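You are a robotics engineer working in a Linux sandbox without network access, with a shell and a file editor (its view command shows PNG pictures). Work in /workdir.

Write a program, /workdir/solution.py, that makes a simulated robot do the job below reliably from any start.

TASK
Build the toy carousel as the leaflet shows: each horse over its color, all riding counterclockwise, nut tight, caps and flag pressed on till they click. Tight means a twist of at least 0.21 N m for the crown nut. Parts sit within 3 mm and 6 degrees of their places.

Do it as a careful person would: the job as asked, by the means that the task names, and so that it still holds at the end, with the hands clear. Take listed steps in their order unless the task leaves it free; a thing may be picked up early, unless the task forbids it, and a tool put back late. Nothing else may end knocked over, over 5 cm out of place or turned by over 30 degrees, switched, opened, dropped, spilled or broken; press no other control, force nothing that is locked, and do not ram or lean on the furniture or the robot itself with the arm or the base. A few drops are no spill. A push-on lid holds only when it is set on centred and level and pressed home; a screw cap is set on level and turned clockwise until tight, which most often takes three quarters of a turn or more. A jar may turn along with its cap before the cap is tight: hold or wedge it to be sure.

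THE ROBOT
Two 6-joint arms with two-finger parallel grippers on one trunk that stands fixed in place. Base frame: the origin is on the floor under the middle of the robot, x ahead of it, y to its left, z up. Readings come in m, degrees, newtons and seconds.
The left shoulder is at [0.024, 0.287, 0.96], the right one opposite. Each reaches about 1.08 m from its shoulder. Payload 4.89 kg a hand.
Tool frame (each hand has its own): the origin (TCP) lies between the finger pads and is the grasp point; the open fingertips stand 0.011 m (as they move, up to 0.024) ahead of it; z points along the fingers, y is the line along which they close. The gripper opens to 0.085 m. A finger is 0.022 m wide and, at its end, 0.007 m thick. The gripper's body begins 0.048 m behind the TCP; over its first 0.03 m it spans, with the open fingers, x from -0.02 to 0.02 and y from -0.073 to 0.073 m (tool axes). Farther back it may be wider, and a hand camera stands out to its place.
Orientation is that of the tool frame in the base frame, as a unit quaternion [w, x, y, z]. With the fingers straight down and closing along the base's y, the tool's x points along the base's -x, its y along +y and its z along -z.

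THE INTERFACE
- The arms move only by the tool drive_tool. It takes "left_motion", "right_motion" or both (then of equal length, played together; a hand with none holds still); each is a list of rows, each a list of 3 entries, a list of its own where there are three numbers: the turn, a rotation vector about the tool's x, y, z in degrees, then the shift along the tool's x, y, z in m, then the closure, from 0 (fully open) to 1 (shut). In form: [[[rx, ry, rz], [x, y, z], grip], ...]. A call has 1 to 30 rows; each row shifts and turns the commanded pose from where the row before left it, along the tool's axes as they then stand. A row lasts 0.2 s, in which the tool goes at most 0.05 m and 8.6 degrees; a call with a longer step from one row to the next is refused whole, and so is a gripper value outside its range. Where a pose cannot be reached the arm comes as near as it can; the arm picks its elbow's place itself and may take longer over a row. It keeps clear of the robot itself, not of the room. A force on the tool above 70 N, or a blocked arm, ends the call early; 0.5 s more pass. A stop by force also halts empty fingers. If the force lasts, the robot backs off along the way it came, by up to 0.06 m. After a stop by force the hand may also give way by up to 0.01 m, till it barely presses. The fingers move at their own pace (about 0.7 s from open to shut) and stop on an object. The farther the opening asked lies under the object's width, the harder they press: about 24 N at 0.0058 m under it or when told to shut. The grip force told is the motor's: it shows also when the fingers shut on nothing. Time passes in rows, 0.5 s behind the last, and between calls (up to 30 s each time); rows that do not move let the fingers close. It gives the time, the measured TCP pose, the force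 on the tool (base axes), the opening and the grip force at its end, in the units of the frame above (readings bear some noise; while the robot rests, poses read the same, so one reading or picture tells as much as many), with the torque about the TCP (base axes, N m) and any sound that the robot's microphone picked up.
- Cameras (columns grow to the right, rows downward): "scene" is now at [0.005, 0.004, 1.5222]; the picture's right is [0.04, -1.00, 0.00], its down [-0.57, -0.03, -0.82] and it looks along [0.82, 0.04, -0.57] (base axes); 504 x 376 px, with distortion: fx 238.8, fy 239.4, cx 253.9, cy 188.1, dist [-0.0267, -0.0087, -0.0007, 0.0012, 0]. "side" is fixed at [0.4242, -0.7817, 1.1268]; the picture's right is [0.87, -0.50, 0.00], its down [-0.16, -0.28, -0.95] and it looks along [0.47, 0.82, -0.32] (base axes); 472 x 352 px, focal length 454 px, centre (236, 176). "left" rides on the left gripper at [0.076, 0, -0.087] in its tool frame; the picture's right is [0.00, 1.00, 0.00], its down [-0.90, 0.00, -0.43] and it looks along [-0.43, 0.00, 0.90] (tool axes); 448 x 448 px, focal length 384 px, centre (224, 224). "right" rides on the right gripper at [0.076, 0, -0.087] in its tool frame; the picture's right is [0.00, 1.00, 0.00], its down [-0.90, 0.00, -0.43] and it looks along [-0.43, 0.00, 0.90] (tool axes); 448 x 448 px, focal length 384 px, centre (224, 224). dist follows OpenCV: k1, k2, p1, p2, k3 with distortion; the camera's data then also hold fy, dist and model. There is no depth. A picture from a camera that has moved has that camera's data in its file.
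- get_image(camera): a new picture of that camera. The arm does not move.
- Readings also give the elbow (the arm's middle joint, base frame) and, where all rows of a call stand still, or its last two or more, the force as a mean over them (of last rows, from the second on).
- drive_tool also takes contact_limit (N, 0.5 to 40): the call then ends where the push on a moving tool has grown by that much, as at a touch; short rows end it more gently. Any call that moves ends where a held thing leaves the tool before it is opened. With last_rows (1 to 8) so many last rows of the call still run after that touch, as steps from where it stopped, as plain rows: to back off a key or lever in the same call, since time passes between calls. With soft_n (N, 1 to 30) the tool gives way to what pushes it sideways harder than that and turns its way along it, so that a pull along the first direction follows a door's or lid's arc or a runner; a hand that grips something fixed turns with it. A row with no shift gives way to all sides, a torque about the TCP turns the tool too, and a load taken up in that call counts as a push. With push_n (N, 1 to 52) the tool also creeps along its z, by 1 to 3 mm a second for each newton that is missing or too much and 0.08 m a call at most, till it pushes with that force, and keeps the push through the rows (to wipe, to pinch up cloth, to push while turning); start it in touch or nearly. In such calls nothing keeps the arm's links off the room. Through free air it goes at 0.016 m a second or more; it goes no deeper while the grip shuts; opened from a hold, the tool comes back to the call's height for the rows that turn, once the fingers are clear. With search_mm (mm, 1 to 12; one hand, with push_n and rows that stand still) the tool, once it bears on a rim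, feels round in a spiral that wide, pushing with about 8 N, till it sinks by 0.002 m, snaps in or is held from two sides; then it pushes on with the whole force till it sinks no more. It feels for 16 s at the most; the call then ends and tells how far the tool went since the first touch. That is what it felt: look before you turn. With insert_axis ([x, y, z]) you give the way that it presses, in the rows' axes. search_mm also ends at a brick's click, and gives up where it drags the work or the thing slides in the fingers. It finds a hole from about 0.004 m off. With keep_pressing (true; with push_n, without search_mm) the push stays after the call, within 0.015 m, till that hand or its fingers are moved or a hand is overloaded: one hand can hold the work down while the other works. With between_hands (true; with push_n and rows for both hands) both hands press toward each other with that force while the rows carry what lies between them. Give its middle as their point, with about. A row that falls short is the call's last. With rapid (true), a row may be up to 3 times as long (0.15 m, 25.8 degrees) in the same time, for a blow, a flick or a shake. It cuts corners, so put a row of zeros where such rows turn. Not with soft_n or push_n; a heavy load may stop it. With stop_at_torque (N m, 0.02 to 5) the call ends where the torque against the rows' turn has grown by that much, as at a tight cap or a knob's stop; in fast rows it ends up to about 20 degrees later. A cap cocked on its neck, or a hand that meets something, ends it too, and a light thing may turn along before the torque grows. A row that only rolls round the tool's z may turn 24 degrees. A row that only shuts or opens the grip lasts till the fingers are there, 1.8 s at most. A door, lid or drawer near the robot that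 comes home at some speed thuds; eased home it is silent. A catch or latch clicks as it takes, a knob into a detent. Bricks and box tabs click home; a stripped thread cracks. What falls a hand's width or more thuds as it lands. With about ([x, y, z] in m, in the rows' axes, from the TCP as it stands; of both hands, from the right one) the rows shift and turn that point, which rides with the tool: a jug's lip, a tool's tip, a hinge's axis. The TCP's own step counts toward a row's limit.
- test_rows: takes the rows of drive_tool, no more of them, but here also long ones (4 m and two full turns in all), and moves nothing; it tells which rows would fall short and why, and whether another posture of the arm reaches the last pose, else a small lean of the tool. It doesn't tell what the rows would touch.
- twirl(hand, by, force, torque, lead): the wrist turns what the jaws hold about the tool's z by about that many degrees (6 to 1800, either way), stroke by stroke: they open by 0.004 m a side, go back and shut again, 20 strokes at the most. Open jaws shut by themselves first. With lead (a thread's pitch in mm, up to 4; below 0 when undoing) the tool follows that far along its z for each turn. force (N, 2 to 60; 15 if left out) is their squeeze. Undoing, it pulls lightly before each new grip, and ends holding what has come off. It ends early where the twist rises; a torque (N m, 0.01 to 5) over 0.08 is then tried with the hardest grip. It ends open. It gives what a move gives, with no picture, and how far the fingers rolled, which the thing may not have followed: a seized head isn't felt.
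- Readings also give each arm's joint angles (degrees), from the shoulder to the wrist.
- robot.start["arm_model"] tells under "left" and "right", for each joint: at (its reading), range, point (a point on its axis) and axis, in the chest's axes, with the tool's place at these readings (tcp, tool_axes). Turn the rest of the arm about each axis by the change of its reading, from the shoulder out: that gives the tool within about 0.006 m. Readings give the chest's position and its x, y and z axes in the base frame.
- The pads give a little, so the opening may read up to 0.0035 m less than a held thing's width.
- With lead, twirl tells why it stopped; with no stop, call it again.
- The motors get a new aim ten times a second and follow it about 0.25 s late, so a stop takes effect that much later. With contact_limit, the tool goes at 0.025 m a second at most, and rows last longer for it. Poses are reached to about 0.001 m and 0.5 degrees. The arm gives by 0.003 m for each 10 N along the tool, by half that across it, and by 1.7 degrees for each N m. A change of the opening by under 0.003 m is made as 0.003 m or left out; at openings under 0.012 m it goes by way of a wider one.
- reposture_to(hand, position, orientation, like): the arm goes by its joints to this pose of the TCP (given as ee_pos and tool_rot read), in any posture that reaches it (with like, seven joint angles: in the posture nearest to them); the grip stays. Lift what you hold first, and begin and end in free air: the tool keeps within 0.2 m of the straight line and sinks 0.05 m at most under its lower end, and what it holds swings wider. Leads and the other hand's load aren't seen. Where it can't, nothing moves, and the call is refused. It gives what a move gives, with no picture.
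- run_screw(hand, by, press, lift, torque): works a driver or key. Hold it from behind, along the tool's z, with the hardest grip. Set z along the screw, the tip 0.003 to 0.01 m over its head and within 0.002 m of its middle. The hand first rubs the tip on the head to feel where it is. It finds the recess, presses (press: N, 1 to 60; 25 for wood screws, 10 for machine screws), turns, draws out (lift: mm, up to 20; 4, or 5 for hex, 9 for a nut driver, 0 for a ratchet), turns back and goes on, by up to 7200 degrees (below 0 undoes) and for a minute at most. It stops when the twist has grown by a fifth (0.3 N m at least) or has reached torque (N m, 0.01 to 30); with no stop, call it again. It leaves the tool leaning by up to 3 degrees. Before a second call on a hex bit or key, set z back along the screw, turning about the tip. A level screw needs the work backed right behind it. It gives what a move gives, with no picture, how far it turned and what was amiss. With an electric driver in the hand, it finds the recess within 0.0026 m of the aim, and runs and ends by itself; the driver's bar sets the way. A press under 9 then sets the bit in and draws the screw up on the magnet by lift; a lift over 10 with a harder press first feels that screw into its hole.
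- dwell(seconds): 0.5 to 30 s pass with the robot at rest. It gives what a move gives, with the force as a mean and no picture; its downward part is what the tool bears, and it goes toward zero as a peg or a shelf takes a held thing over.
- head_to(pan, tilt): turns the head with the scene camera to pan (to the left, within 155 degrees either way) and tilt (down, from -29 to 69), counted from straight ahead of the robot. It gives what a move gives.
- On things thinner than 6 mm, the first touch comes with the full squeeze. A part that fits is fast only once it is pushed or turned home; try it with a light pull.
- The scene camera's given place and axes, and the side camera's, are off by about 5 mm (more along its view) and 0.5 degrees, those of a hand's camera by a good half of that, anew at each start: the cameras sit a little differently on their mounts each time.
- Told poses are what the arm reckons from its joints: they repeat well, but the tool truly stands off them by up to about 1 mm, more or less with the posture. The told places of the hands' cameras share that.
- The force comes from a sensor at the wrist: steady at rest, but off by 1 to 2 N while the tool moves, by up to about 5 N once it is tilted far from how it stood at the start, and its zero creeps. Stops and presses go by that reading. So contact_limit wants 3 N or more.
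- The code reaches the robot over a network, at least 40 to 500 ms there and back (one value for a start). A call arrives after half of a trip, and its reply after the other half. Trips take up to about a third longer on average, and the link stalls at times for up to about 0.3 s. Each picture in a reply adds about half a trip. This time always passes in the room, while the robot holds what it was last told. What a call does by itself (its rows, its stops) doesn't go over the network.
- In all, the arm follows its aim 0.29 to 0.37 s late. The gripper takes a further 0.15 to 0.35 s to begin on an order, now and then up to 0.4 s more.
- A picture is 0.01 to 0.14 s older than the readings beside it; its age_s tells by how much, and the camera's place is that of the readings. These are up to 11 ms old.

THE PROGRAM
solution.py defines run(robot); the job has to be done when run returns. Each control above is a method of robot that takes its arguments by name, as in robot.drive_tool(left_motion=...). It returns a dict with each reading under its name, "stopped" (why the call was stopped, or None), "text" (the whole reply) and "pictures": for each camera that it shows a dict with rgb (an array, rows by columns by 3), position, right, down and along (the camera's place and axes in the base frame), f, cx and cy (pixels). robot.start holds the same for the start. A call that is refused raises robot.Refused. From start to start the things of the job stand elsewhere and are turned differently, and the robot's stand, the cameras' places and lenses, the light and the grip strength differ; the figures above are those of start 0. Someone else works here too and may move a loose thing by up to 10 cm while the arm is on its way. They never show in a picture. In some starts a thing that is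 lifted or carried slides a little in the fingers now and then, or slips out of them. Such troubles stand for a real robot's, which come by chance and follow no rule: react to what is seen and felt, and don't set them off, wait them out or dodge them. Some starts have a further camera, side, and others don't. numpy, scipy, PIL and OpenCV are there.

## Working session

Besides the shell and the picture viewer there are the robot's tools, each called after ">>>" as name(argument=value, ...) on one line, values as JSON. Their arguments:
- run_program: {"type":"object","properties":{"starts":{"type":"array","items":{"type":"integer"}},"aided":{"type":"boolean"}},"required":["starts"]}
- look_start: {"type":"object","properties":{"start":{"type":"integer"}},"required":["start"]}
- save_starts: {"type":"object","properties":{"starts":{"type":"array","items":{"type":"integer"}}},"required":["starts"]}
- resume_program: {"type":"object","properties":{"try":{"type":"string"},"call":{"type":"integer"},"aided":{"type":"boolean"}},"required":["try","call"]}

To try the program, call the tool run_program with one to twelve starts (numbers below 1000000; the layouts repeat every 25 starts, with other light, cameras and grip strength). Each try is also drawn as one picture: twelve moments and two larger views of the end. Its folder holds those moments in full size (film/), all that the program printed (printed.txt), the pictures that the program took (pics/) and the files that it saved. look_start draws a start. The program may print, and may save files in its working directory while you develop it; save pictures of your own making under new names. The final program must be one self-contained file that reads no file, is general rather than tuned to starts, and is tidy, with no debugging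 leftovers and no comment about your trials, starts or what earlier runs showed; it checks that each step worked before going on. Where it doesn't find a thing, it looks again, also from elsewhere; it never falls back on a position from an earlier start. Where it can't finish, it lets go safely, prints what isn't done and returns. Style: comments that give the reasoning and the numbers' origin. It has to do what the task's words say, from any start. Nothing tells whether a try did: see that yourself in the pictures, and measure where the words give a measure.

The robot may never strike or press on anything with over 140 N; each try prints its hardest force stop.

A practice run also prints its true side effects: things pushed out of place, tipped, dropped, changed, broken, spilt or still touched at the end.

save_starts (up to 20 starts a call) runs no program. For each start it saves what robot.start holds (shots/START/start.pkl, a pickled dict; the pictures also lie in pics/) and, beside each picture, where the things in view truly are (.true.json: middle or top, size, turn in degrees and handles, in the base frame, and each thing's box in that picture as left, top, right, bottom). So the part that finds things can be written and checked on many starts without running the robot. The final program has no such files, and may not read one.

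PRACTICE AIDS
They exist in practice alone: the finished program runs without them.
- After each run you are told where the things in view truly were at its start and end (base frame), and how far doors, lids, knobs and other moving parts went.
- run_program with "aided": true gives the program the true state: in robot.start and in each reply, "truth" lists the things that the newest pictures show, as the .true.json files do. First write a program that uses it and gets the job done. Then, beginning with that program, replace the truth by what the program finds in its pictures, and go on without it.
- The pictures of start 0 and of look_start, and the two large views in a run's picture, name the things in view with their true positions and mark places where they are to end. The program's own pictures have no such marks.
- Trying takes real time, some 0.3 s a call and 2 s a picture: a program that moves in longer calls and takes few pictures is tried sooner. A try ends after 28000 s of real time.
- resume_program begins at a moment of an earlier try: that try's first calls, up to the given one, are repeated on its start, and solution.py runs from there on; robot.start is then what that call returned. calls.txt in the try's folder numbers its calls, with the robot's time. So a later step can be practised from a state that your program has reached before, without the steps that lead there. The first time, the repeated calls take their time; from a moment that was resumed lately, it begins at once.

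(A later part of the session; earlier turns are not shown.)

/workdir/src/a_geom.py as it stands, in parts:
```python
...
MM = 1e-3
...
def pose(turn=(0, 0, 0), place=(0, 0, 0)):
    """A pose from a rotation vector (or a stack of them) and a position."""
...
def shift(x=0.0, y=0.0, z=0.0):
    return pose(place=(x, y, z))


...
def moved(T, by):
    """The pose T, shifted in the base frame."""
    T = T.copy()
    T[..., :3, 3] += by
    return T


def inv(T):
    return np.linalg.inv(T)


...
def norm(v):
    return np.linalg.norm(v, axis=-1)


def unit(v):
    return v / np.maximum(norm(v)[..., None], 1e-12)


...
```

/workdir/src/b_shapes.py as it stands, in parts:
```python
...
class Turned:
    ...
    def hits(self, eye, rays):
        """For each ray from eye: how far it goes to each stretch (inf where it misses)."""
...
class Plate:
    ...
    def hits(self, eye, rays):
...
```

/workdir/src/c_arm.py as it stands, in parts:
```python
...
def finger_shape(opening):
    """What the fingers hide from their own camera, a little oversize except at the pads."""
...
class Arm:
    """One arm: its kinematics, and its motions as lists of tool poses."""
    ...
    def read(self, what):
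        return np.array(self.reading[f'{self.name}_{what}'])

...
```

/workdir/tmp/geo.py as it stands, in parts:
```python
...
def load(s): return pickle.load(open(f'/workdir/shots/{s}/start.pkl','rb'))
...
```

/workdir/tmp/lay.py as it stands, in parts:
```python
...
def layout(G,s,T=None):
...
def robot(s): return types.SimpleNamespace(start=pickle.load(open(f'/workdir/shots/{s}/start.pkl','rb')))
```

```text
truly, at the end (base frame, m): carousel deck middle [0.85, 0.014, 0.843], turned -78.0 degrees; center column middle [0.716, 0.188, 0.792], turned 111.0 degrees; horse pole middle [0.91, -0.206, 0.799], turned -150.0 degrees; carousel horse middle [0.704, -0.254, 0.772], turned -95.0 degrees; horse pole middle [0.934, -0.248, 0.799], turned -150.0 degrees; carousel horse middle [0.821, -0.196, 0.772], turned -64.0 degrees; horse pole middle [0.957, -0.29, 0.799], turned -150.0 degrees; carousel horse middle [0.761, -0.398, 0.772], turned 126.0 degrees; horse pole middle [0.981, -0.331, 0.799], turned -150.0 degrees; carousel horse middle [0.853, -0.416, 0.772], turned -85.0 degrees; horse pole middle [1.005, -0.373, 0.799], turned -150.0 degrees; carousel horse middle [0.77, -0.273, 0.772], turned 88.0 degrees; striped canopy middle [0.791, 0.359, 0.768], turned 167.0 degrees; pole cap middle [0.638, -0.345, 0.748], turned 80.0 degrees; pole cap middle [0.688, -0.185, 0.748], turned -60.0 degrees; pole cap middle [0.962, -0.439, 0.748], turned 41.0 degrees
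0373 ff 38.9 [ 0.5 -0.2 -0.2] 0 0.2 []
   set None [-0.3  0.7  0.3]
   after ([0.716, 0.188, 0.792], 0)
    pink horse closed t 98.2 w 0.0161 ff 39.6 [-1.   0.1  0.5] 0 0.0 []
    pink horse lifted t 100.3 w 0.0161 ff 40.2 [-1.1  0.2  0. ] 0 0.0 []
    pink horse carried t 102.9 w 0.0161 ff 40.1 [-0.7 -0.1 -0.2] 0 0.4 []
    pink horse back t 105.4 w 0.0161 ff 40.2 [-0.7  1.2  0.1] 0 0.5 []
   set None [-0.2  0.2  0.3]
   after ([0.704, -0.254, 0.772], 0)
    blue horse closed t 122.3 w 0.0161 ff 39.7 [-0.   0.1  0.5] 0 0.0 []
    blue horse lifted t 124.5 w 0.0161 ff 39.8 [-0.8  0.2 -0.3] 0 0.0 []
    blue horse carried t 127.0 w 0.0161 ff 39.6 [-0.4 -0.2  0.4] 0 0.0 []
    blue horse back t 129.6 w 0.0161 ff 39.8 [-0.2  0.9  0.3] 0 0.0 []
   set None [ 0.3  0.1 -0.4]
   after ([0.821, -0.196, 0.772], 0)
    yellow horse closed t 143.2 w 0.0161 ff 39.2 [ 0.1 -0.1  0.5] 0 0.0 []
    yellow horse lifted t 145.3 w 0.0161 ff 40.1 [ 0.2 -0.5 -0.1] 0 0.4 []
    yellow horse carried t 148.5 w 0.0161 ff 39.4 [-0.1 -0.4  0.3] 0 0.4 []
    yellow horse back t 151.7 w 0.0161 ff 39.5 [0.1 0.2 0.6] 0 0.4 []
   set None [-0.2 -0.1 -0.2]
   after ([0.761, -0.398, 0.772], 0)
    pole closed t 165.8 w 0.008 ff 39.5 [-1.  0.  0.] 0 0.0 []
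    pole lifted t 167.9 w 0.008 ff 39.9 [-0.5 -0.6 -0.5] 0 0.1 []
    pole carried t 171.9 w 0.008 ff 39.6 [-0.7 -0.5  0.4] 0 0.1 []
    pole back t 175.9 w 0.008 ff 39.7 [-0.6 -0.7  0.5] 0 0.4 []
   set contact [ 1.4 -0.2  0.5]
   after ([0.934, -0.248, 0.799], 0)
    cap closed t 191.0 w 0.0177 ff 39.4 [-0.  -0.   0.8] 0 0.0 []
    cap lifted t 193.2 w 0.0177 ff 39.8 [ 0.2 -0.3  0.3] 0 0.0 []
    cap carried t 196.1 w 0.0177 ff 39.4 [ 0.8 -0.3  0.9] 0 0.0 []
    cap back t 199.1 w 0.0177 ff 39.4 [0.6 0.5 0.4] 0 0.0 []
   set None [ 0.6  0.2 -0.1]
   after ([0.638, -0.345, 0.748], 0)
    cap closed t 212.9 w 0.0168 ff 39.9 [-1.  -0.   0.7] 0 0.0 []
    cap lifted t 215.1 w 0.0168 ff 39.4 [-1.4  0.2  0.4] 0 0.0 []
    cap carried t 217.3 w 0.0168 ff 40.3 [-1.1 -0.1 -0.3] 0 0.1 []
    cap back t 219.6 w 0.0168 ff 40.0 [-1.2 -0.2  0.8] 0 0.0 []
   set None [ 0.  -0.4  0.2]
   after ([0.688, -0.185, 0.748], 0)
    canopy closed t 239.0 w 0.0288 ff 40.1 [ 0. -0.  0.] 0 0.0 []
    canopy lifted t 241.1 w 0.0288 ff 40.3 [-0.1 -0.3  0.4] 0 0.0 []
    canopy carried t 243.5 w 0.0288 ff 39.3 [ 0.3 -0.6 -0.1] 0 0.0 []
    canopy back t 245.8 w 0.0288 ff 39.9 [-1.   0.1  0.5] 0 0.0 []
   set contact [0.5 0.7 0.5]
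   after ([0.791, 0.359, 0.768], 0)

start 33: the program ran to its end; ended at 237 s after 167 calls; force stops 0; side effects: none; picture: runs/009_start33/film.png
truly, at the start (base frame, m): carousel deck middle [0.815, 0.079, 0.843], turned 84.0 degrees; center column middle [0.629, 0.143, 0.792], turned 96.0 degrees; horse pole middle [0.895, -0.137, 0.799], turned -178.0 degrees; carousel horse middle [0.638, -0.101, 0.772], turned -113.0 degrees; horse pole middle [0.896, -0.185, 0.799], turned -178.0 degrees; carousel horse middle [0.777, -0.136, 0.772], turned -68.0 degrees; horse pole middle [0.898, -0.233, 0.799], turned -178.0 degrees; carousel horse middle [0.656, -0.254, 0.772], turned 66.0 degrees; horse pole middle [0.899, -0.281, 0.799], turned -178.0 degrees; carousel horse middle [0.729, -0.285, 0.772], turned -80.0 degrees; horse pole middle [0.901, -0.329, 0.799], turned -178.0 degrees; carousel horse middle [0.833, -0.248, 0.772], turned 111.0 degrees; striped canopy middle [0.871, 0.355, 0.768], turned 168.0 degrees; pole cap middle [0.606, -0.357, 0.748], turned 18.0 degrees; pole cap middle [0.932, -0.089, 0.748], turned -163.0 degrees; pole cap middle [0.713, -0.187, 0.748], turned -90.0 degrees
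truly, at the end (base frame, m): carousel deck middle [0.75, 0.037, 0.843], turned 84.0 degrees; center column middle [0.629, 0.143, 0.792], turned 96.0 degrees; horse pole middle [0.895, -0.137, 0.799], turned -178.0 degrees; carousel horse middle [0.638, -0.1, 0.772], turned -113.0 degrees; horse pole middle [0.896, -0.184, 0.799], turned -178.0 degrees; carousel horse middle [0.776, -0.136, 0.772], turned -68.0 degrees; horse pole middle [0.898, -0.233, 0.799], turned -178.0 degrees; carousel horse middle [0.655, -0.254, 0.772], turned 66.0 degrees; horse pole middle [0.899, -0.281, 0.799], turned -178.0 degrees; carousel horse middle [0.729, -0.285, 0.772], turned -80.0 degrees; horse pole middle [0.901, -0.329, 0.799], turned -178.0 degrees; carousel horse middle [0.833, -0.248, 0.772], turned 111.0 degrees; striped canopy middle [0.872, 0.356, 0.768], turned 170.0 degrees; pole cap middle [0.607, -0.357, 0.748], turned 19.0 degrees; pole cap middle [0.932, -0.089, 0.748], turned -163.0 degrees; pole cap middle [0.713, -0.187, 0.748], turned -90.0 degrees
w 0.0381 ff 32.0 [ 0.4  0.4 -0.3] 0 0.0 []
   set None [-0.4  0.3  0.7]
   after ([0.629, 0.143, 0.792], 0)
    pink horse closed t 91.9 w 0.0161 ff 31.3 [0.  0.1 0.5] 0 0.0 []
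    pink horse lifted t 93.7 w 0.0161 ff 31.8 [-0.1  0.1 -0.6] 0 0.1 []
    pink horse carried t 95.6 w 0.0161 ff 31.5 [ 0.3  0.1 -0.5] 0 0.1 []
    pink horse back t 97.5 w 0.0161 ff 32.3 [-0.1  0.2 -0.4] 0 0.0 []
   set contact [ 0.  -0.   0.1]
   after ([0.638, -0.1, 0.772], 0)
    blue horse closed t 112.7 w 0.0161 ff 31.7 [-1.  -0.9  0.5] 0 0.0 []
    blue horse lifted t 114.5 w 0.0161 ff 32.0 [-1.3 -0.7 -0.5] 0 0.0 []
    blue horse carried t 116.4 w 0.0161 ff 31.8 [-1.1 -0.7 -0.5] 0 0.0 []
    blue horse back t 118.5 w 0.0161 ff 32.0 [-1.5 -0.   0.2] 0 0.2 []
   set contact [-0.5 -0.2  0.3]
   after ([0.776, -0.136, 0.772], 0)
    yellow horse closed t 133.6 w 0.0161 ff 31.8 [-0.  -0.1  0.5] 0 0.0 []
    yellow horse lifted t 135.4 w 0.0161 ff 31.6 [-0.6  0.2  0.2] 0 0.0 []
    yellow horse carried t 137.7 w 0.0161 ff 32.1 [-1.   0.2 -0.1] 0 0.0 []
    yellow horse back t 140.0 w 0.0161 ff 32.1 [-1.1  0.1  0. ] 0 0.0 []
   set None [-0.4  0.   0.4]
   after ([0.655, -0.254, 0.772], 0)
    pole closed t 153.3 w 0.0079 ff 31.6 [0. 1. 0.] 0 0.0 []
    pole lifted t 155.2 w 0.0079 ff 31.8 [ 0.2  1.1 -0.5] 0 0.0 []
    pole carried t 157.7 w 0.0079 ff 31.1 [ 0.4  0.3 -0.1] 0 0.0 []
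    pole back t 160.2 w 0.0079 ff 31.7 [ 0.2  1.3 -0. ] 0 0.0 []
   set None [ 0.4 -0.3 -0.2]
   after ([0.896, -0.184, 0.799], 0)
    cap closed t 174.0 w 0.0176 ff 31.8 [0.  0.  0.8] 0 0.0 []
    cap lifted t 175.9 w 0.0176 ff 31.8 [ 0.6 -0.1 -0.3] 0 0.0 []
    cap carried t 178.6 w 0.0176 ff 32.2 [ 1.   0.3 -0.2] 0 0.4 []
    cap back t 181.7 w 0.0176 ff 31.7 [ 0.2 -0.1 -0. ] 0 0.4 []
   set contact [ 0.   0.1 -0.4]
   after ([0.607, -0.357, 0.748], 0)
    cap closed t 197.2 w 0.0167 ff 32.3 [0.  0.  0.8] 0 0.0 []
    cap lifted t 199.1 w 0.0167 ff 31.8 [ 0.1  0.2 -0.5] 0 0.0 []
    cap carried t 202.0 w 0.0167 ff 31.5 [-0.6  0.3 -0. ] 0 0.0 []
    cap back t 204.9 w 0.0167 ff 32.0 [-0.1  0.9  0.1] 0 0.0 []
   set None [ 0.9 -0.2  0. ]
   after ([0.932, -0.089, 0.748], 0)
    canopy closed t 225.0 w 0.0288 ff 31.9 [0. 1. 0.] 0 0.0 []
    canopy lifted t 226.8 w 0.0288 ff 31.5 [-0.1  1.3  0.1] 0 0.1 []
    canopy carried t 228.9 w 0.0288 ff 32.3 [ 0.8  0.8 -0.1] 0 0.1 []
    canopy back t 231.0 w 0.0288 ff 31.6 [-0.4  1.1 -0. ] 0 0.2 []
   set None [-0.1  0.2  0.1]
   after ([0.872, 0.356, 0.768], 0)

start 34: the program ran to its end; ended at 241 s after 171 calls; force stops 0; side effects: none; picture: runs/009_start34/film.png
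truly, at the start (base frame, m): carousel deck middle [0.817, 0.058, 0.843], turned -94.0 degrees; center column middle [0.643, 0.138, 0.792], turned -165.0 degrees; horse pole middle [0.92, -0.171, 0.799], turned 171.0 degrees; carousel horse middle [0.78, -0.202, 0.772], turned -89.0 degrees; horse pole middle [0.913, -0.219, 0.799], turned 171.0 degrees; carousel horse middle [0.826, -0.112, 0.772], turned -83.0 degrees; horse pole middle [0.905, -0.266, 0.799], turned 171.0 degrees; carousel horse middle [0.685, -0.322, 0.772], turned 113.0 degrees; horse pole middle [0.898, -0.313, 0.799], turned 171.0 degrees; carousel horse middle [0.77, -0.315, 0.772], turned -98.0 degrees; horse pole middle [0.89, -0.361, 0.799], turned 171.0 degrees; carousel horse middle [0.73, -0.221, 0.772], turned 94.0 degrees; striped canopy middle [0.859, 0.307, 0.768], turned -176.0 degrees; pole cap middle [1.058, -0.2, 0.748], turned 48.0 degrees; pole cap middle [0.828, -0.321, 0.748], turned 140.0 degrees; pole cap middle [0.82, -0.359, 0.748], turned 103.0 degrees
truly, at the end (base frame, m): carousel deck middle [0.817, 0.058, 0.843], turned -94.0 degrees; center column middle [0.644, 0.139, 0.792], turned -165.0 degrees; horse pole middle [0.92, -0.171, 0.799], turned 171.0 degrees; carousel horse middle [0.78, -0.201, 0.772], turned -89.0 degrees; horse pole middle [0.912, -0.219, 0.799], turned 171.0 degrees; carousel horse middle [0.826, -0.112, 0.772], turned -83.0 degrees; horse pole middle [0.905, -0.266, 0.799], turned 171.0 degrees; carousel horse middle [0.685, -0.322, 0.772], turned 113.0 degrees; horse pole middle [0.898, -0.313, 0.799], turned 171.0 degrees; carousel horse middle [0.77, -0.315, 0.772], turned -98.0 degrees; horse pole middle [0.89, -0.361, 0.799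], turned 171.0 degrees; carousel horse middle [0.73, -0.221, 0.772], turned 94.0 degrees; striped canopy middle [0.859, 0.307, 0.768], turned -176.0 degrees; pole cap middle [1.059, -0.2, 0.748], turned 49.0 degrees; pole cap middle [0.828, -0.321, 0.748], turned 140.0 degrees; pole cap middle [0.82, -0.359, 0.748], turned 103.0 degrees
 0 0.0 []
    column back t 79.1 w 0.0376 ff 33.1 [ 0.1  0.5 -0.6] 0 0.0 []
   set None [ 0.9  0.4 -0.5]
   after ([0.644, 0.139, 0.792], 0)
    pink horse closed t 97.3 w 0.016 ff 32.2 [-1.   0.1  0.5] 0 0.0 []
    pink horse lifted t 99.2 w 0.016 ff 32.8 [-0.6  0.1 -0.6] 0 0.0 []
    pink horse carried t 101.3 w 0.016 ff 32.8 [-0.7 -0.1  0.3] 0 0.0 []
    pink horse back t 103.3 w 0.016 ff 32.7 [-0.5  0.6  0. ] 0 0.4 []
   set None [0.  0.4 0.4]
   after ([0.78, -0.201, 0.772], 0)
    blue horse closed t 117.5 w 0.016 ff 32.8 [-1.   0.1  0.5] 0 0.0 []
    blue horse lifted t 119.4 w 0.016 ff 32.4 [-0.4 -1.   0.3] 0 0.0 []
    blue horse carried t 121.4 w 0.016 ff 33.2 [-0.5 -0.8  0.1] 0 0.0 []
    blue horse back t 123.5 w 0.016 ff 33.2 [-0.7 -0.4 -0.1] 0 0.0 []
   set None [ 0.6  0.2 -0.1]
   after ([0.826, -0.112, 0.772], 0)
    yellow horse closed t 139.4 w 0.016 ff 33.5 [ 0.  -0.1  0.5] 0 0.0 []
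    yellow horse lifted t 141.2 w 0.016 ff 32.2 [ 0.  -0.4 -0.3] 0 0.0 []
    yellow horse carried t 143.7 w 0.016 ff 33.1 [-0.3 -0.7 -0.2] 0 0.0 []
    yellow horse back t 146.1 w 0.016 ff 32.8 [-0.3 -0.2 -0.5] 0 0.2 []
   set None [ 0.6  0.  -0.4]
   after ([0.685, -0.322, 0.772], 0)
    pole closed t 159.4 w 0.0079 ff 32.9 [ 0. -0.  0.] 0 0.0 []
    pole lifted t 161.2 w 0.0079 ff 32.8 [-0.1  0.2 -0.3] 0 0.0 []
    pole carried t 163.9 w 0.0079 ff 33.4 [0.2 0.8 0.7] 0 0.1 []
    pole back t 166.6 w 0.0079 ff 33.1 [-0.  -0.3  0.8] 0 0.4 []
   set None [-0.1 -0.1  0.4]
   after ([0.912, -0.219, 0.799], 0)
    cap closed t 179.0 w 0.0176 ff 32.5 [ 1.  -1.   0.8] 0 0.0 []
    cap lifted t 180.8 w 0.0176 ff 32.7 [ 0.9 -1.1 -0.1] 0 0.0 []
    cap carried t 184.9 w 0.0176 ff 33.0 [-0.   0.1  0.5] 0 0.0 []
    cap back t 189.2 w 0.0176 ff 32.8 [ 0.8 -0.3  0.5] 0 0.0 []
   set None [ 0.  -0.2  0.6]
   after ([1.059, -0.2, 0.748], 0)
    cap closed t 203.4 w 0.018 ff 32.6 [0.  1.  0.8] 0 0.0 []
    cap lifted t 205.2 w 0.018 ff 32.6 [0.  1.1 0. ] 0 0.0 []
    cap carried t 207.9 w 0.018 ff 33.4 [-0.6  0.3  0.4] 0 0.0 []
    cap back t 211.0 w 0.018 ff 33.0 [-0.4  0.3  0.9] 0 0.0 []
   set None [0.5 0.4 0.2]
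   after ([0.828, -0.321, 0.748], 0)
    canopy closed t 228.9 w 0.0301 ff 33.0 [0. 0. 0.] 0 0.0 []
    canopy lifted t 230.8 w 0.0301 ff 32.3 [-0.2  0.   0.1] 0 0.0 []
    canopy carried t 232.9 w 0.0301 ff 32.4 [0.6 0.1 0.3] 0 0.0 []
    canopy back t 234.9 w 0.0301 ff 31.9 [-0.2  0.1  0.3] 0 0.0 []
   set None [0.3 0.2 0.4]
   after ([0.859, 0.307, 0.768], 0)

start 35: the program ran to its end; ended at 237 s after 171 calls; force stops 0; side effects: none; picture: runs/009_start35/film.png
truly, at the start (base frame, m): carousel deck middle [0.814, 0.021, 0.843], turned -93.0 degrees; center column middle [0.688, 0.228, 0.792], turned -151.0 degrees; horse pole middle [0.92, -0.157, 0.799], turned -156.0 degrees; carousel horse middle [0.771, -0.201, 0.772], turned -111.0 degrees; horse pole middle [0.939, -0.201, 0.799], turned -156.0 degrees; carousel horse middle [0.84, -0.156, 0.772], turned -86.0 degrees; horse pole middle [0.959, -0.245, 0.799], turned -156.0 degrees; carousel horse middle [0.758, -0.304, 0.772], turned 83.0 degrees; horse pole middle [0.978, -0.289, 0.799], turned -156.0 degrees; carousel horse middle [0.717, -0.438, 0.772], turned -82.0 degrees; horse pole middle [0.998, -0.333, 0.799], turned -156.0 degrees; carousel horse middle [0.84, -0.249, 0.772], turned 88.0 degrees; striped canopy middle [0.848, 0.314, 0.768], turned -95.0 degrees; pole cap middle [0.631, -0.117, 0.748], turned -46.0 degrees; pole cap middle [0.72, -0.37, 0.748], turned 134.0 degrees; pole cap middle [0.948, -0.444, 0.748], turned -59.0 degrees
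truly, at the end (base frame, m): carousel deck middle [0.814, 0.021, 0.843], turned -93.0 degrees; center column middle [0.688, 0.229, 0.792], turned -151.0 degrees; horse pole middle [0.92, -0.157, 0.799], turned -156.0 degrees; carousel horse middle [0.771, -0.201, 0.772], turned -111.0 degrees; horse pole middle [0.94, -0.2, 0.799], turned -156.0 degrees; carousel horse middle [0.84, -0.156, 0.772], turned -86.0 degrees; horse pole middle [0.959, -0.245, 0.799], turned -156.0 degrees; carousel horse middle [0.758, -0.304, 0.772], turned 83.0 degrees; horse pole middle [0.978, -0.289, 0.799], turned -156.0 degrees; carousel horse middle [0.717, -0.438, 0.772], turned -82.0 degrees; horse pole middle [0.998, -0.333, 0.799], turned -156.0 degrees; carousel horse middle [0.84, -0.249, 0.772], turned 88.0 degrees; striped canopy middle [0.848, 0.315, 0.768], turned -95.0 degrees; pole cap middle [0.631, -0.117, 0.748], turned -46.0 degrees; pole cap middle [0.72, -0.37, 0.748], turned 134.0 degrees; pole cap middle [0.948, -0.444, 0.748], turned -59.0 degrees
   column back t 79.8 w 0.0376 ff 44.2 [-0.2  0.8 -0.6] 0 0.0 []
   set None [0.  0.5 0.4]
   after ([0.688, 0.229, 0.792], 0)
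    pink horse closed t 98.1 w 0.0161 ff 43.9 [-1.   0.1  0.5] 0 0.0 []
    pink horse lifted t 100.0 w 0.0161 ff 44.5 [-1.  -0.  -0.6] 0 0.0 []
    pink horse carried t 102.1 w 0.0161 ff 44.0 [-0.4 -0.   0.4] 0 0.0 []
    pink horse back t 104.2 w 0.0161 ff 43.7 [-1.1  0.7  0.2] 0 0.0 []
   set None [ 0.2  0.2 -0.1]
   after ([0.771, -0.201, 0.772], 0)
    blue horse closed t 116.7 w 0.0161 ff 43.2 [-0.   0.1  0.5] 0 0.0 []
    blue horse lifted t 118.7 w 0.0161 ff 44.4 [0.2 0.2 0.1] 0 0.0 []
    blue horse carried t 121.0 w 0.0161 ff 44.2 [ 0.7 -0.2 -0.3] 0 0.0 []
    blue horse back t 123.3 w 0.0161 ff 43.6 [-0.1 -0.3 -0.6] 0 0.0 []
   set None [ 0.4  0.7 -0. ]
   after ([0.84, -0.156, 0.772], 0)
    yellow horse closed t 136.2 w 0.0161 ff 43.4 [-0.  -0.1  0.5] 0 0.0 []
    yellow horse lifted t 138.1 w 0.0161 ff 44.1 [ 0.2 -0.2  0. ] 0 0.0 []
    yellow horse carried t 141.0 w 0.0161 ff 44.2 [-0.4 -0.9  0.4] 0 0.0 []
    yellow horse back t 143.9 w 0.0161 ff 43.6 [-0.2 -0.3 -0.3] 0 0.0 []
   set None [0.6 1.1 0.2]
   after ([0.758, -0.304, 0.772], 0)
    pole closed t 157.6 w 0.0079 ff 43.4 [ 0. -0. -0.] 0 0.0 []
    pole lifted t 159.7 w 0.0079 ff 43.9 [-0.5 -0.2 -0.5] 0 0.0 []
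    pole carried t 162.6 w 0.0079 ff 43.4 [ 0.6 -0.  -0.1] 0 0.0 []
    pole back t 165.5 w 0.0079 ff 43.8 [-0.3  0.1  0.4] 0 0.0 []
   set contact [0.6 0.1 0.5]
   after ([0.94, -0.2, 0.799], 1)
    cap closed t 179.7 w 0.0176 ff 43.2 [0.  0.  0.8] 0 0.0 []
    cap lifted t 181.6 w 0.0176 ff 43.7 [ 0.  -0.2  0.1] 0 0.0 []
    cap carried t 183.5 w 0.0176 ff 43.6 [-0.2  0.2  0.4] 0 0.0 []
    cap back t 185.4 w 0.0176 ff 43.1 [-0.5 -0.1  0.1] 0 0.0 []
   set None [0.8 0.3 0.1]
   after ([0.631, -0.117, 0.748], 0)
    cap closed t 199.0 w 0.0165 ff 43.3 [0.  1.  0.8] 0 0.0 []
    cap lifted t 200.9 w 0.0165 ff 43.7 [0.4 1.3 0.1] 0 0.0 []
    cap carried t 203.7 w 0.0165 ff 43.8 [-0.3  0.8  0.4] 1 0.4 []
    cap back t 206.4 w 0.0165 ff 44.1 [-0.8  0.5  0.5] 0 0.1 []
   set None [ 0.1  0.  -0.2]
   after ([0.72, -0.37, 0.748], 0)
    canopy closed t 224.2 w 0.0297 ff 43.5 [0. 0. 0.] 0 0.0 []
    canopy lifted t 226.1 w 0.0297 ff 44.0 [ 0.2 -0.3 -0.5] 0 0.0 []
    canopy carried t 228.2 w 0.0297 ff 43.8 [-0.3  0.4  0.8] 0 0.0 []
    canopy back t 230.3 w 0.0297 ff 43.7 [-0.2  0.6 -0.2] 0 0.0 []
   set None [0.1 0.8 0.5]
   after ([0.848, 0.315, 0.768], 0)

start 36: the program ran to its end; ended at 269 s after 171 calls; force stops 0; side effects: none; picture: runs/009_start36/film.png
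truly, at the start (base frame, m): carousel deck middle [0.807, -0.023, 0.843], turned -92.0 degrees; center column middle [0.631, 0.182, 0.792], turned -152.0 degrees; horse pole middle [0.994, -0.2, 0.799], turned 165.0 degrees; carousel horse middle [0.746, -0.236, 0.772], turned -88.0 degrees; horse pole middle [0.981, -0.247, 0.799], turned 165.0 degrees; carousel horse middle [0.87, -0.208, 0.772], turned -57.0 degrees; horse pole middle [0.968, -0.293, 0.799], turned 165.0 degrees; carousel horse middle [0.651, -0.307, 0.772], turned 81.0 degrees; horse pole middle [0.956, -0.339, 0.799], turned 165.0 degrees; carousel horse middle [0.746, -0.363, 0.772], turned -101.0 degrees; horse pole middle [0.943, -0.386, 0.799], turned 165.0 degrees; carousel horse middle [0.848, -0.335, 0.772], turned 52.0 degrees; striped canopy middle [0.819, 0.229, 0.768], turned -74.0 degrees; pole cap middle [0.65, -0.378, 0.748], turned -1.0 degrees; pole cap middle [0.998, -0.046, 0.748], turned -118.0 degrees; pole cap middle [0.646, -0.433, 0.748], turned 0.0 degrees
truly, at the end (base frame, m): carousel deck middle [0.807, -0.023, 0.843], turned -92.0 degrees; center column middle [0.632, 0.182, 0.792], turned -151.0 degrees; horse pole middle [0.994, -0.2, 0.799], turned 165.0 degrees; carousel horse middle [0.746, -0.236, 0.772], turned -88.0 degrees; horse pole middle [0.981, -0.247, 0.799], turned 165.0 degrees; carousel horse middle [0.87, -0.208, 0.772], turned -57.0 degrees; horse pole middle [0.968, -0.293, 0.799], turned 165.0 degrees; carousel horse middle [0.651, -0.306, 0.772], turned 81.0 degrees; horse pole middle [0.956, -0.339, 0.799], turned 165.0 degrees; carousel horse middle [0.746, -0.363, 0.772], turned -101.0 degrees; horse pole middle [0.943, -0.386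, 0.799], turned 165.0 degrees; carousel horse middle [0.848, -0.335, 0.772], turned 52.0 degrees; striped canopy middle [0.82, 0.229, 0.768], turned -74.0 degrees; pole cap middle [0.65, -0.378, 0.748], turned 6.0 degrees; pole cap middle [0.997, -0.046, 0.748], turned -113.0 degrees; pole cap middle [0.646, -0.433, 0.748], turned 0.0 degrees
 back t 84.3 w 0.0381 ff 32.0 [-0.3 -0.5  0.1] 0 0.3 []
   set None [ 0.3 -0.1  1. ]
   after ([0.632, 0.182, 0.792], 0)
    pink horse closed t 103.4 w 0.016 ff 32.1 [-0.   0.1  0.5] 0 0.0 []
    pink horse lifted t 105.5 w 0.016 ff 31.9 [-0.1 -0.2  0.1] 0 0.0 []
    pink horse carried t 107.8 w 0.016 ff 32.2 [-0.1 -0.3  0.3] 0 0.0 []
    pink horse back t 110.1 w 0.016 ff 31.4 [-0.1  0.1  0.3] 0 0.0 []
   set None [ 0.1 -0.4 -0.4]
   after ([0.746, -0.236, 0.772], 0)
    blue horse closed t 126.8 w 0.016 ff 32.0 [-0.1  0.1  0.5] 0 0.0 []
    blue horse lifted t 129.0 w 0.016 ff 31.5 [-0.2  0.1 -0. ] 0 0.1 []
    blue horse carried t 131.8 w 0.016 ff 32.2 [-0.3 -0.  -0.1] 0 0.0 []
    blue horse back t 134.5 w 0.016 ff 32.0 [-0.3  0.4  0.1] 0 0.0 []
   set None [0.1 0.2 0.7]
   after ([0.87, -0.208, 0.772], 0)
    yellow horse closed t 151.2 w 0.016 ff 31.7 [-0.   0.9  0.5] 0 0.0 []
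    yellow horse lifted t 153.4 w 0.016 ff 31.8 [-0.4  0.9 -0.5] 0 0.0 []
    yellow horse carried t 156.2 w 0.016 ff 32.2 [-0.4  0.5 -0.4] 0 0.0 []
    yellow horse back t 158.9 w 0.016 ff 31.6 [-0.2  0.2  0. ] 0 0.0 []
   set None [ 0.4  0.1 -0.5]
   after ([0.651, -0.306, 0.772], 0)
    pole closed t 173.7 w 0.008 ff 31.8 [-0. -0. -0.] 0 0.0 []
    pole lifted t 175.8 w 0.008 ff 31.8 [-0.1 -0.3 -0.1] 0 0.1 []
    pole carried t 179.1 w 0.008 ff 31.6 [ 0.1  0.3 -0.4] 0 0.1 []
    pole back t 182.4 w 0.008 ff 31.8 [ 0.   0.2 -0. ] 0 0.1 []
   set None [ 0.3 -0.2  0.3]
   after ([0.981, -0.247, 0.799], 0)
    cap closed t 197.4 w 0.0166 ff 32.2 [-1.   0.   0.8] 0 0.0 []
    cap lifted t 199.6 w 0.0166 ff 31.9 [-0.7 -0.2  0.3] 0 0.0 []
    cap carried t 202.7 w 0.0166 ff 31.4 [-1.1 -0.3 -0.1] 0 0.1 []
    cap back t 206.0 w 0.0166 ff 31.6 [-0.8 -0.2  0.6] 0 0.0 []
   set None [ 0.3 -0.3  0. ]
   after ([0.65, -0.378, 0.748], 0)
    cap closed t 221.9 w 0.0163 ff 32.0 [ 0.  -0.   0.8] 0 0.0 []
    cap lifted t 224.1 w 0.0163 ff 31.8 [-0.2 -0.  -0. ] 0 0.0 []
    cap carried t 228.4 w 0.0163 ff 31.7 [-0.1 -0.4  0.2] 0 0.0 []
    cap back t 232.9 w 0.0163 ff 32.2 [-0.5  0.4  0.6] 0 0.0 []
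   set None [ 0.1 -0.4  0.6]
   after ([0.997, -0.046, 0.748], 0)
    canopy closed t 254.9 w 0.0301 ff 32.6 [0. 0. 0.] 0 0.0 []
    canopy lifted t 257.1 w 0.0301 ff 32.0 [ 0.1  0.  -0.4] 0 0.0 []
    canopy carried t 259.4 w 0.0301 ff 32.2 [-0.3  0.7 -0.5] 0 0.0 []
    canopy back t 261.8 w 0.0301 ff 31.6 [-0.1  0.1  0.5] 0 0.0 []
   set None [ 0.6  0.1 -0.5]
   after ([0.82, 0.229, 0.768], 0)
```

```bash
cd /workdir; for s in $(seq 25 36); do echo "== $s $(grep -E '^(ODD|STOP|MOVED|LOST|no plan|skip)' runs/009_start$s/printed.txt | cut -c1-110 | tr '\n' ';')"; done; python - <<'E'
import pickle,numpy as np
for s in range(25,37):
    L=pickle.load(open(f'/workdir/runs/009_start{s}/log.pkl','rb')); last=None; out=[]
    for e in L:
        d=[a for a in e['truth'] if 'deck' in a['name']]
        if d and d[0]['centre']!=last: last=d[0]['centre']; out.append((e['tag'],e.get('part'),e['time'],last[:2],e['tool'][:3,3].round(2).tolist()))
    if len(out)>1: print(s,out)
E
grep -E 'horse|column' runs/009_start26/printed.txt | cut -c1-90 | head -22; grep -E 'horse|column' runs/009_start30/printed.txt | cut -c1-90 | head -9
```

```text
== 25 
== 26 no plan blue horse;LOST yellow horse stopped in row 4 (right hand): the held thing left the tool; the commanded pose is now the m;ODD pole back t 168.2 w 0.008 ff 31.8 [ 0.   0.1 -2.9] 0 0.0 [];
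== 27 skip right -80 0;skip right 80 0;
== 28 skip right -80 0;skip right 80 0;
== 29 skip left -80 0;skip left 80 0;
== 30 LOST pink horse stopped in row 5 (right hand): the held thing left the tool; the commanded pose is now the mea;
== 31 STOP stopped in row 4 (left hand): the held thing left the tool; the commanded pose is now the measured one al;LOST canopy stopped in row 4 (left hand): the held thing left the tool; the commanded pose is now the measured;
== 32 skip right -80 0;skip right 80 0;
== 33 skip right -80 0;skip right 80 0;
== 34 
== 35 
== 36 
28 [('survey', None, 5.8, [0.807, 0.089], [0.66, 0.44, 1.06]), ('deck', None, 17.0, [0.873, 0.065], [0.82, 0.14, 0.94])]
33 [('survey', None, 5.7, [0.815, 0.079], [0.66, 0.44, 1.06]), ('deck', None, 14.3, [0.749, 0.036], [0.83, 0.13, 0.95]), ('deck', None, 54.6, [0.747, 0.071], [0.78, 0.05, 0.95]), ('pre', 'column', 63.6, [0.75, 0.037], [0.63, 0.14, 0.91])]
{'deck': 1, 'column': 1, 'pole': 5, 'horse': 5, 'cap': 3, 'canopy': 1}
    column closed t 85.3 w 0.0359 ff 32.2 [-0.   0.   0.5] 0 0.0 []
    column lifted t 87.7 w 0.0359 ff 32.1 [ 0.6  0.1 -0.2] 0 0.0 []
    column carried t 90.1 w 0.0359 ff 32.1 [ 0.2  0.8 -0.2] 0 0.0 []
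    column back t 92.5 w 0.0359 ff 31.9 [-0.  -0.4 -0.4] 0 0.3 []
    pink horse closed t 113.7 w 0.016 ff 31.3 [0.  0.1 0.5] 0 0.0 []
    pink horse lifted t 116.2 w 0.016 ff 32.2 [ 0.5 -0.  -0.5] 0 0.0 []
    pink horse carried t 118.5 w 0.016 ff 31.8 [0.1 0.2 0.1] 0 0.0 []
    pink horse back t 120.9 w 0.016 ff 32.0 [ 0.5 -0.   0.4] 0 0.0 []
no plan blue horse
    yellow horse closed t 136.1 w 0.016 ff 31.3 [-0.  -0.1  0.5] 0 0.0 []
LOST yellow horse stopped in row 4 (right hand): the held thing left the tool; the command
[{'name': 'carousel horse', 'centre': [0.703, -0.122, 0.772], 'size': [0.075, 0.016, 0.065
[{'name': 'carousel horse', 'centre': [0.703, -0.122, 0.772], 'size': [0.075, 0.016, 0.065
[{'name': 'carousel horse', 'centre': [0.703, -0.122, 0.772], 'size': [0.075, 0.016, 0.065
[{'name': 'carousel horse', 'centre': [0.703, -0.122, 0.772], 'size': [0.075, 0.016, 0.065
{'deck': 1, 'column': 1, 'pole': 5, 'horse': 5, 'cap': 3, 'canopy': 1}
    column closed t 73.0 w 0.038 ff 29.3 [-0.   0.   0.5] 1 0.0 []
    column lifted t 74.9 w 0.038 ff 29.8 [-0.5  0.3  0.6] 1 0.0 []
    column carried t 77.6 w 0.038 ff 29.5 [-0.   0.4  0.4] 1 0.0 []
    column back t 80.4 w 0.038 ff 30.1 [-0.1 -0.6  0.2] 1 0.0 []
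    pink horse closed t 97.7 w 0.016 ff 29.8 [0.  0.1 0.5] 0 0.0 []
LOST pink horse stopped in row 5 (right hand): the held thing left the tool; the commanded
[{'name': 'carousel horse', 'centre': [0.791, -0.231, 0.772], 'size': [0.075, 0.016, 0.065
[{'name': 'carousel horse', 'centre': [0.791, -0.231, 0.772], 'size': [0.075, 0.016, 0.065
```

```bash
cd /workdir; cat > src/d_sight.py <<'E'


# ---------------------------------------------------------------------------------------
# Seeing: the hand cameras' pictures are compared with the parts' shapes.
# ---------------------------------------------------------------------------------------

def nudged(T, step, pivot):
    """T turned by step[:3] (degrees) about the pivot, and shifted by step[3:] (mm)."""
    return pose(step[:3], pivot + step[3:] * MM) @ moved(T, -pivot)


class View:
    """A picture from a hand's camera."""

    def __init__(self, picture, eye, opening):
        self.eye, self.rgb = eye, np.asarray(picture['rgb'], np.float32)
        self.focal = picture['f']
        self.centre = np.array([picture['cx'], picture['cy']]) - 0.5   # to pixel middles
        self.size = np.array(self.rgb.shape[1::-1])
        self.told = pose(place=picture['position'])
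        u, _, v = np.linalg.svd([picture['right'], picture['down'], picture['along']])
        self.told[:3, :3] = (u @ v).T
        self.fingers, self.maps = finger_shape(opening), {}

    @property
    def camera(self):
        return self.told @ self.eye.error

    @property
    def tool(self):
        return self.told @ inv(self.eye.mount)

    def project(self, points, camera=None):
        camera = self.camera if camera is None else camera
        seen = (points - camera[:3, 3]) @ camera[:3, :3]
        return seen[..., :2] / np.maximum(seen[..., 2:], 1e-3) * self.focal + self.centre

    def rays(self, pixels):
        flat = (pixels - self.centre) / self.focal
        return unit(np.concatenate([flat, np.ones_like(flat[..., :1])], -1)) @ self.camera[:3, :3].T

    def on_level(self, pixels, height):
        """Where the pixels' rays come down to that height."""
        rays, start = self.rays(pixels), self.camera[:3, 3]
        return start + rays * (height - start[2]) / np.minimum(rays[..., 2:], -1e-3)

    def inside(self, pixels, margin=0):
        return ((pixels >= margin) & (pixels <= self.size - 1 - margin)).all(-1)

    def trace(self, pixels, bodies):
        """What the pixels should show of the bodies, given as (shape, pose), with the fingers
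        as the last one: the body's number (-1 for none), its colour and its distance."""
        rays, start = self.rays(pixels), self.camera[:3, 3]
        owner, colour = np.full(len(rays), -1), np.full(len(rays), '', 'U8')
        distance = np.full(len(rays), np.inf)
        for number, (shape, T) in enumerate([*bodies, (self.fingers, self.tool)]):
            eye, local = (start - T[:3, 3]) @ T[:3, :3], rays @ T[:3, :3]
            near = np.flatnonzero(norm(np.cross(shape.middle - eye, local)) < shape.radius)
            if len(near):
                far = np.hstack([solid.hits(eye, local[near]) for solid in shape.solids])
                nearer = far.min(1) < distance[near]
                near, far = near[nearer], far[nearer]
                owner[near], distance[near] = number, far.min(1)
                colour[near] = np.array(shape.colours)[far.argmin(1)]
        return owner, colour, distance


class Eye:
    """A hand's camera: where it is told to sit on the tool, how far it truly is off that,
    and in which colour it shows the table."""

    def __init__(self, arm):
        self.arm, self.error, self.table_colour = arm, shift(), None
        self.mount = None
E
cat > tmp/dat.py <<'E'
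import pickle,sys,types,glob
sys.path.insert(0,'/workdir/tmp'); import lay
import numpy as np,cv2
SRC=('a_geom','b_shapes','c_arm','d_sight','e_plan')
exec(compile(''.join(open(f'/workdir/src/{f}.py').read() for f in SRC),'/workdir/tmp/all_src.py','exec'))
open('/workdir/tmp/all_src.py','w').write(''.join(open(f'/workdir/src/{f}.py').read() for f in SRC))
np.set_printoptions(precision=2,suppress=True,linewidth=170)
def mount(h):
    T=pose(place=(0.0763,0,-0.087 if h=='left' else -0.0862)); a=np.array([-0.4304,0,0.9026]); a/=norm(a); r=np.array([0,1.,0]); T[:3,:3]=np.c_[r,np.cross(a,r),a]; return T
def load(s,run='009'):
    L=pickle.load(open(f'/workdir/runs/{run}_start{s}/log.pkl','rb')); r=lay.robot(s%25)
    eyes={h:Eye(Arm(r,h)) for h in('left','right')}
    for h in eyes: eyes[h].mount=mount(h)
    for e in L:
        p=e['pic']; p['rgb']=cv2.imdecode(p['png'],1)[:,:,::-1]; e['view']=View(p,eyes[e['arm']],e['width'])
    return L,eyes
def montage(ims,cols,out='/workdir/tmp/a.png',scale=1,rot=True):
    ims=[np.clip(i,0,255).astype(np.uint8) for i in ims]; ims=[np.dstack([i]*3) if i.ndim==2 else i for i in ims]
    ims=[cv2.resize(i[::-1,::-1,::-1] if rot else i[:,:,::-1],None,fx=scale,fy=scale,interpolation=cv2.INTER_AREA if scale<1 else cv2.INTER_CUBIC) for i in ims]
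    while len(ims)%cols: ims.append(np.zeros_like(ims[0]))
    cv2.imwrite(out,np.vstack([np.hstack(ims[i:i+cols]) for i in range(0,len(ims),cols)]))
E
cat > tmp/col.py <<'E'
from dat import *
S={}; ims=[]
for s in range(25,37):
    L,eyes=load(s); parts=lay.layout(globals(),s%25); bodies=[(p.shape,p.pose) for p in parts]
    sv=[e for e in L if e['tag']=='survey']; ims.append(sv[[0,3,4,5,6,1][s%6]]['view'].rgb)
    if s in(28,33): continue
    for h in eyes:
        V=[e['view'] for e in L if e['arm']==h and e['tag'] in('survey','deck')]; px=np.stack(np.meshgrid(np.arange(0,448,2.),np.arange(0,448,2.)),-1).reshape(-1,2)
        T=[];X=[]
        for v in V[:7]:
            o,c,d=v.trace(px,bodies); P=v.on_level(px,0.74); c[(o<0)&(P[:,0]>0.65)&(P[:,0]<0.95)&(abs(P[:,1])<0.42)]='table'
            lab=np.array([a+'/'+(parts[i].kind if 0<=i<len(parts) else '') for a,i in zip(c,o)]).reshape(224,224); rgb=v.rgb[::2,::2]
            for k in np.unique(lab):
                m=cv2.erode((lab==k).astype(np.uint8),np.ones((3,3) if 'pole' in k or 'cap' in k else (5,5),np.uint8))>0; X.append((k,rgb[m]))
        tab=np.median(np.vstack([x for k,x in X if k=='table/']),0); print(s,h,tab,end='; ')
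        for k,x in X:
            q=np.log((x+6)/(tab+6)); S.setdefault(k,[]).append(np.c_[q[:,0]-q[:,1],q[:,2]-q[:,1],q.max(1)])
print()
S={k:np.vstack(v) for k,v in S.items()}; pickle.dump(S,open('/workdir/tmp/S.pkl','wb'))
for k,x in sorted(S.items()):
    if len(x)>30: print(k.ljust(16),len(x),*[np.percentile(x[:,i],[10,25,50,75,90]) for i in range(3)])
montage(ims,4,scale=1)
E
cd tmp; python col.py
```

```text
25 left [136. 144. 122.]; 25 right [141. 152. 134.]; 26 left [123. 135. 115.]; 26 right [139. 154. 133.]; 27 left [124. 136. 120.]; 27 right [142. 160. 146.]; 29 left [139. 155. 132.]; 29 right [125. 143. 126.]; 30 left [119. 134. 118.]; 30 right [159. 176. 159.]; 31 left [154. 170. 148.]; 31 right [139. 156. 134.]; 32 left [163. 175. 157.]; 32 right [176. 190. 175.]; 34 left [156. 174. 150.]; 34 right [152. 153. 127.]; 35 left [128. 148. 131.]; 35 right [137. 155. 140.]; 36 left [143. 158. 136.]; 36 right [134. 145. 126.]; 
/                2354851 [-0.02 -0.    0.04  0.11  0.18] [-0.01 -0.    0.02  0.09  0.12] [-0.21 -0.04  0.06  0.16  0.36]
blue/canopy      906 [-0.37 -0.36 -0.33 -0.29 -0.18] [0.57 0.59 0.61 0.62 0.64] [-0.27 -0.05  0.03  0.09  0.14]
blue/deck        9853 [-0.4  -0.38 -0.35 -0.33 -0.3 ] [0.58 0.6  0.62 0.63 0.65] [-0.01  0.03  0.08  0.12  0.16]
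blue/horse       7881 [-0.46 -0.42 -0.36 -0.27  0.03] [0.18 0.53 0.61 0.64 0.66] [-0.42 -0.24 -0.08  0.03  0.11]
brown/horse      541 [0.05 0.27 0.32 0.35 0.39] [-0.19 -0.15 -0.12 -0.07 -0.01] [-0.91 -0.77 -0.6  -0.48 -0.23]
cream/column     23655 [0.09 0.11 0.11 0.12 0.13] [-0.04 -0.04 -0.03 -0.02 -0.  ] [0.01 0.08 0.17 0.26 0.33]
dark/column      512 [0.11 0.12 0.13 0.14 0.15] [-0.13 -0.1  -0.07 -0.03 -0.01] [-1.08 -0.79 -0.54 -0.03  0.3 ]
finger/          734237 [-0.01  0.03  0.06  0.08  0.11] [0.02 0.05 0.08 0.12 0.15] [-1.35 -1.18 -1.04 -0.46 -0.1 ]
gold/deck        20404 [0.2  0.29 0.32 0.37 0.47] [-1.09 -0.96 -0.85 -0.71 -0.3 ] [-0.33 -0.24 -0.14 -0.02  0.11]
gold/pole        11396 [0.18 0.26 0.31 0.39 0.46] [-1.19 -0.99 -0.83 -0.6  -0.3 ] [-0.42 -0.32 -0.23 -0.12  0.02]
green/deck       10283 [-0.67 -0.64 -0.62 -0.58 -0.54] [-0.41 -0.39 -0.37 -0.35 -0.33] [-0.38 -0.33 -0.26 -0.21 -0.18]
green/horse      2425 [-0.73 -0.67 -0.61 -0.51 -0.28] [-0.41 -0.38 -0.35 -0.31 -0.24] [-0.46 -0.37 -0.29 -0.21 -0.15]
pink/deck        15660 [0.53 0.54 0.56 0.57 0.58] [0.3  0.31 0.33 0.34 0.35] [0.19 0.24 0.29 0.32 0.36]
pink/horse       2918 [0.38 0.47 0.52 0.56 0.58] [0.16 0.3  0.32 0.35 0.36] [-0.24  0.02  0.14  0.24  0.32]
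red/cap          3528 [0.71 0.9  0.99 1.05 1.09] [-0.02  0.01  0.04  0.07  0.1 ] [-0.4  -0.25 -0.06  0.06  0.13]
red/column       1218 [0.11 0.15 0.99 1.15 1.19] [-0.04 -0.02  0.    0.03  0.04] [-0.1  -0.01  0.1   0.15  0.31]
red/deck         21207 [0.75 0.88 0.97 1.04 1.1 ] [-0.04  0.01  0.05  0.08  0.1 ] [-0.42 -0.29 -0.17 -0.06  0.01]
stripes/canopy   144919 [0.11 0.12 0.28 1.02 1.09] [-0.04 -0.02 -0.    0.04  0.07] [-0.07  0.03  0.16  0.28  0.37]
table/           1776905 [-0.02 -0.01 -0.    0.01  0.02] [-0.02 -0.01 -0.    0.01  0.02] [-0.16 -0.07  0.01  0.08  0.13]
white/deck       14991 [0.08 0.08 0.09 0.09 0.1 ] [0.06 0.06 0.07 0.08 0.08] [0.21 0.25 0.3  0.35 0.37]
white/horse      6241 [0.02 0.05 0.07 0.09 0.11] [0.01 0.05 0.07 0.09 0.11] [-0.16  0.    0.18  0.28  0.35]
wood/deck        623774 [0.28 0.29 0.31 0.33 0.34] [-0.3  -0.29 -0.27 -0.25 -0.23] [-0.08  0.    0.06  0.12  0.17]
wood/rack        47490 [0.23 0.27 0.29 0.31 0.32] [-0.32 -0.3  -0.27 -0.25 -0.23] [-0.41 -0.27 -0.11 -0.02  0.03]
yellow/deck      6812 [0.27 0.27 0.28 0.29 0.29] [-1.11 -1.06 -1.02 -0.96 -0.88] [0.21 0.25 0.28 0.32 0.36]
yellow/horse     1971 [0.17 0.23 0.26 0.28 0.3 ] [-1.07 -1.01 -0.92 -0.78 -0.66] [-0.07  0.12  0.24  0.31  0.39]
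```

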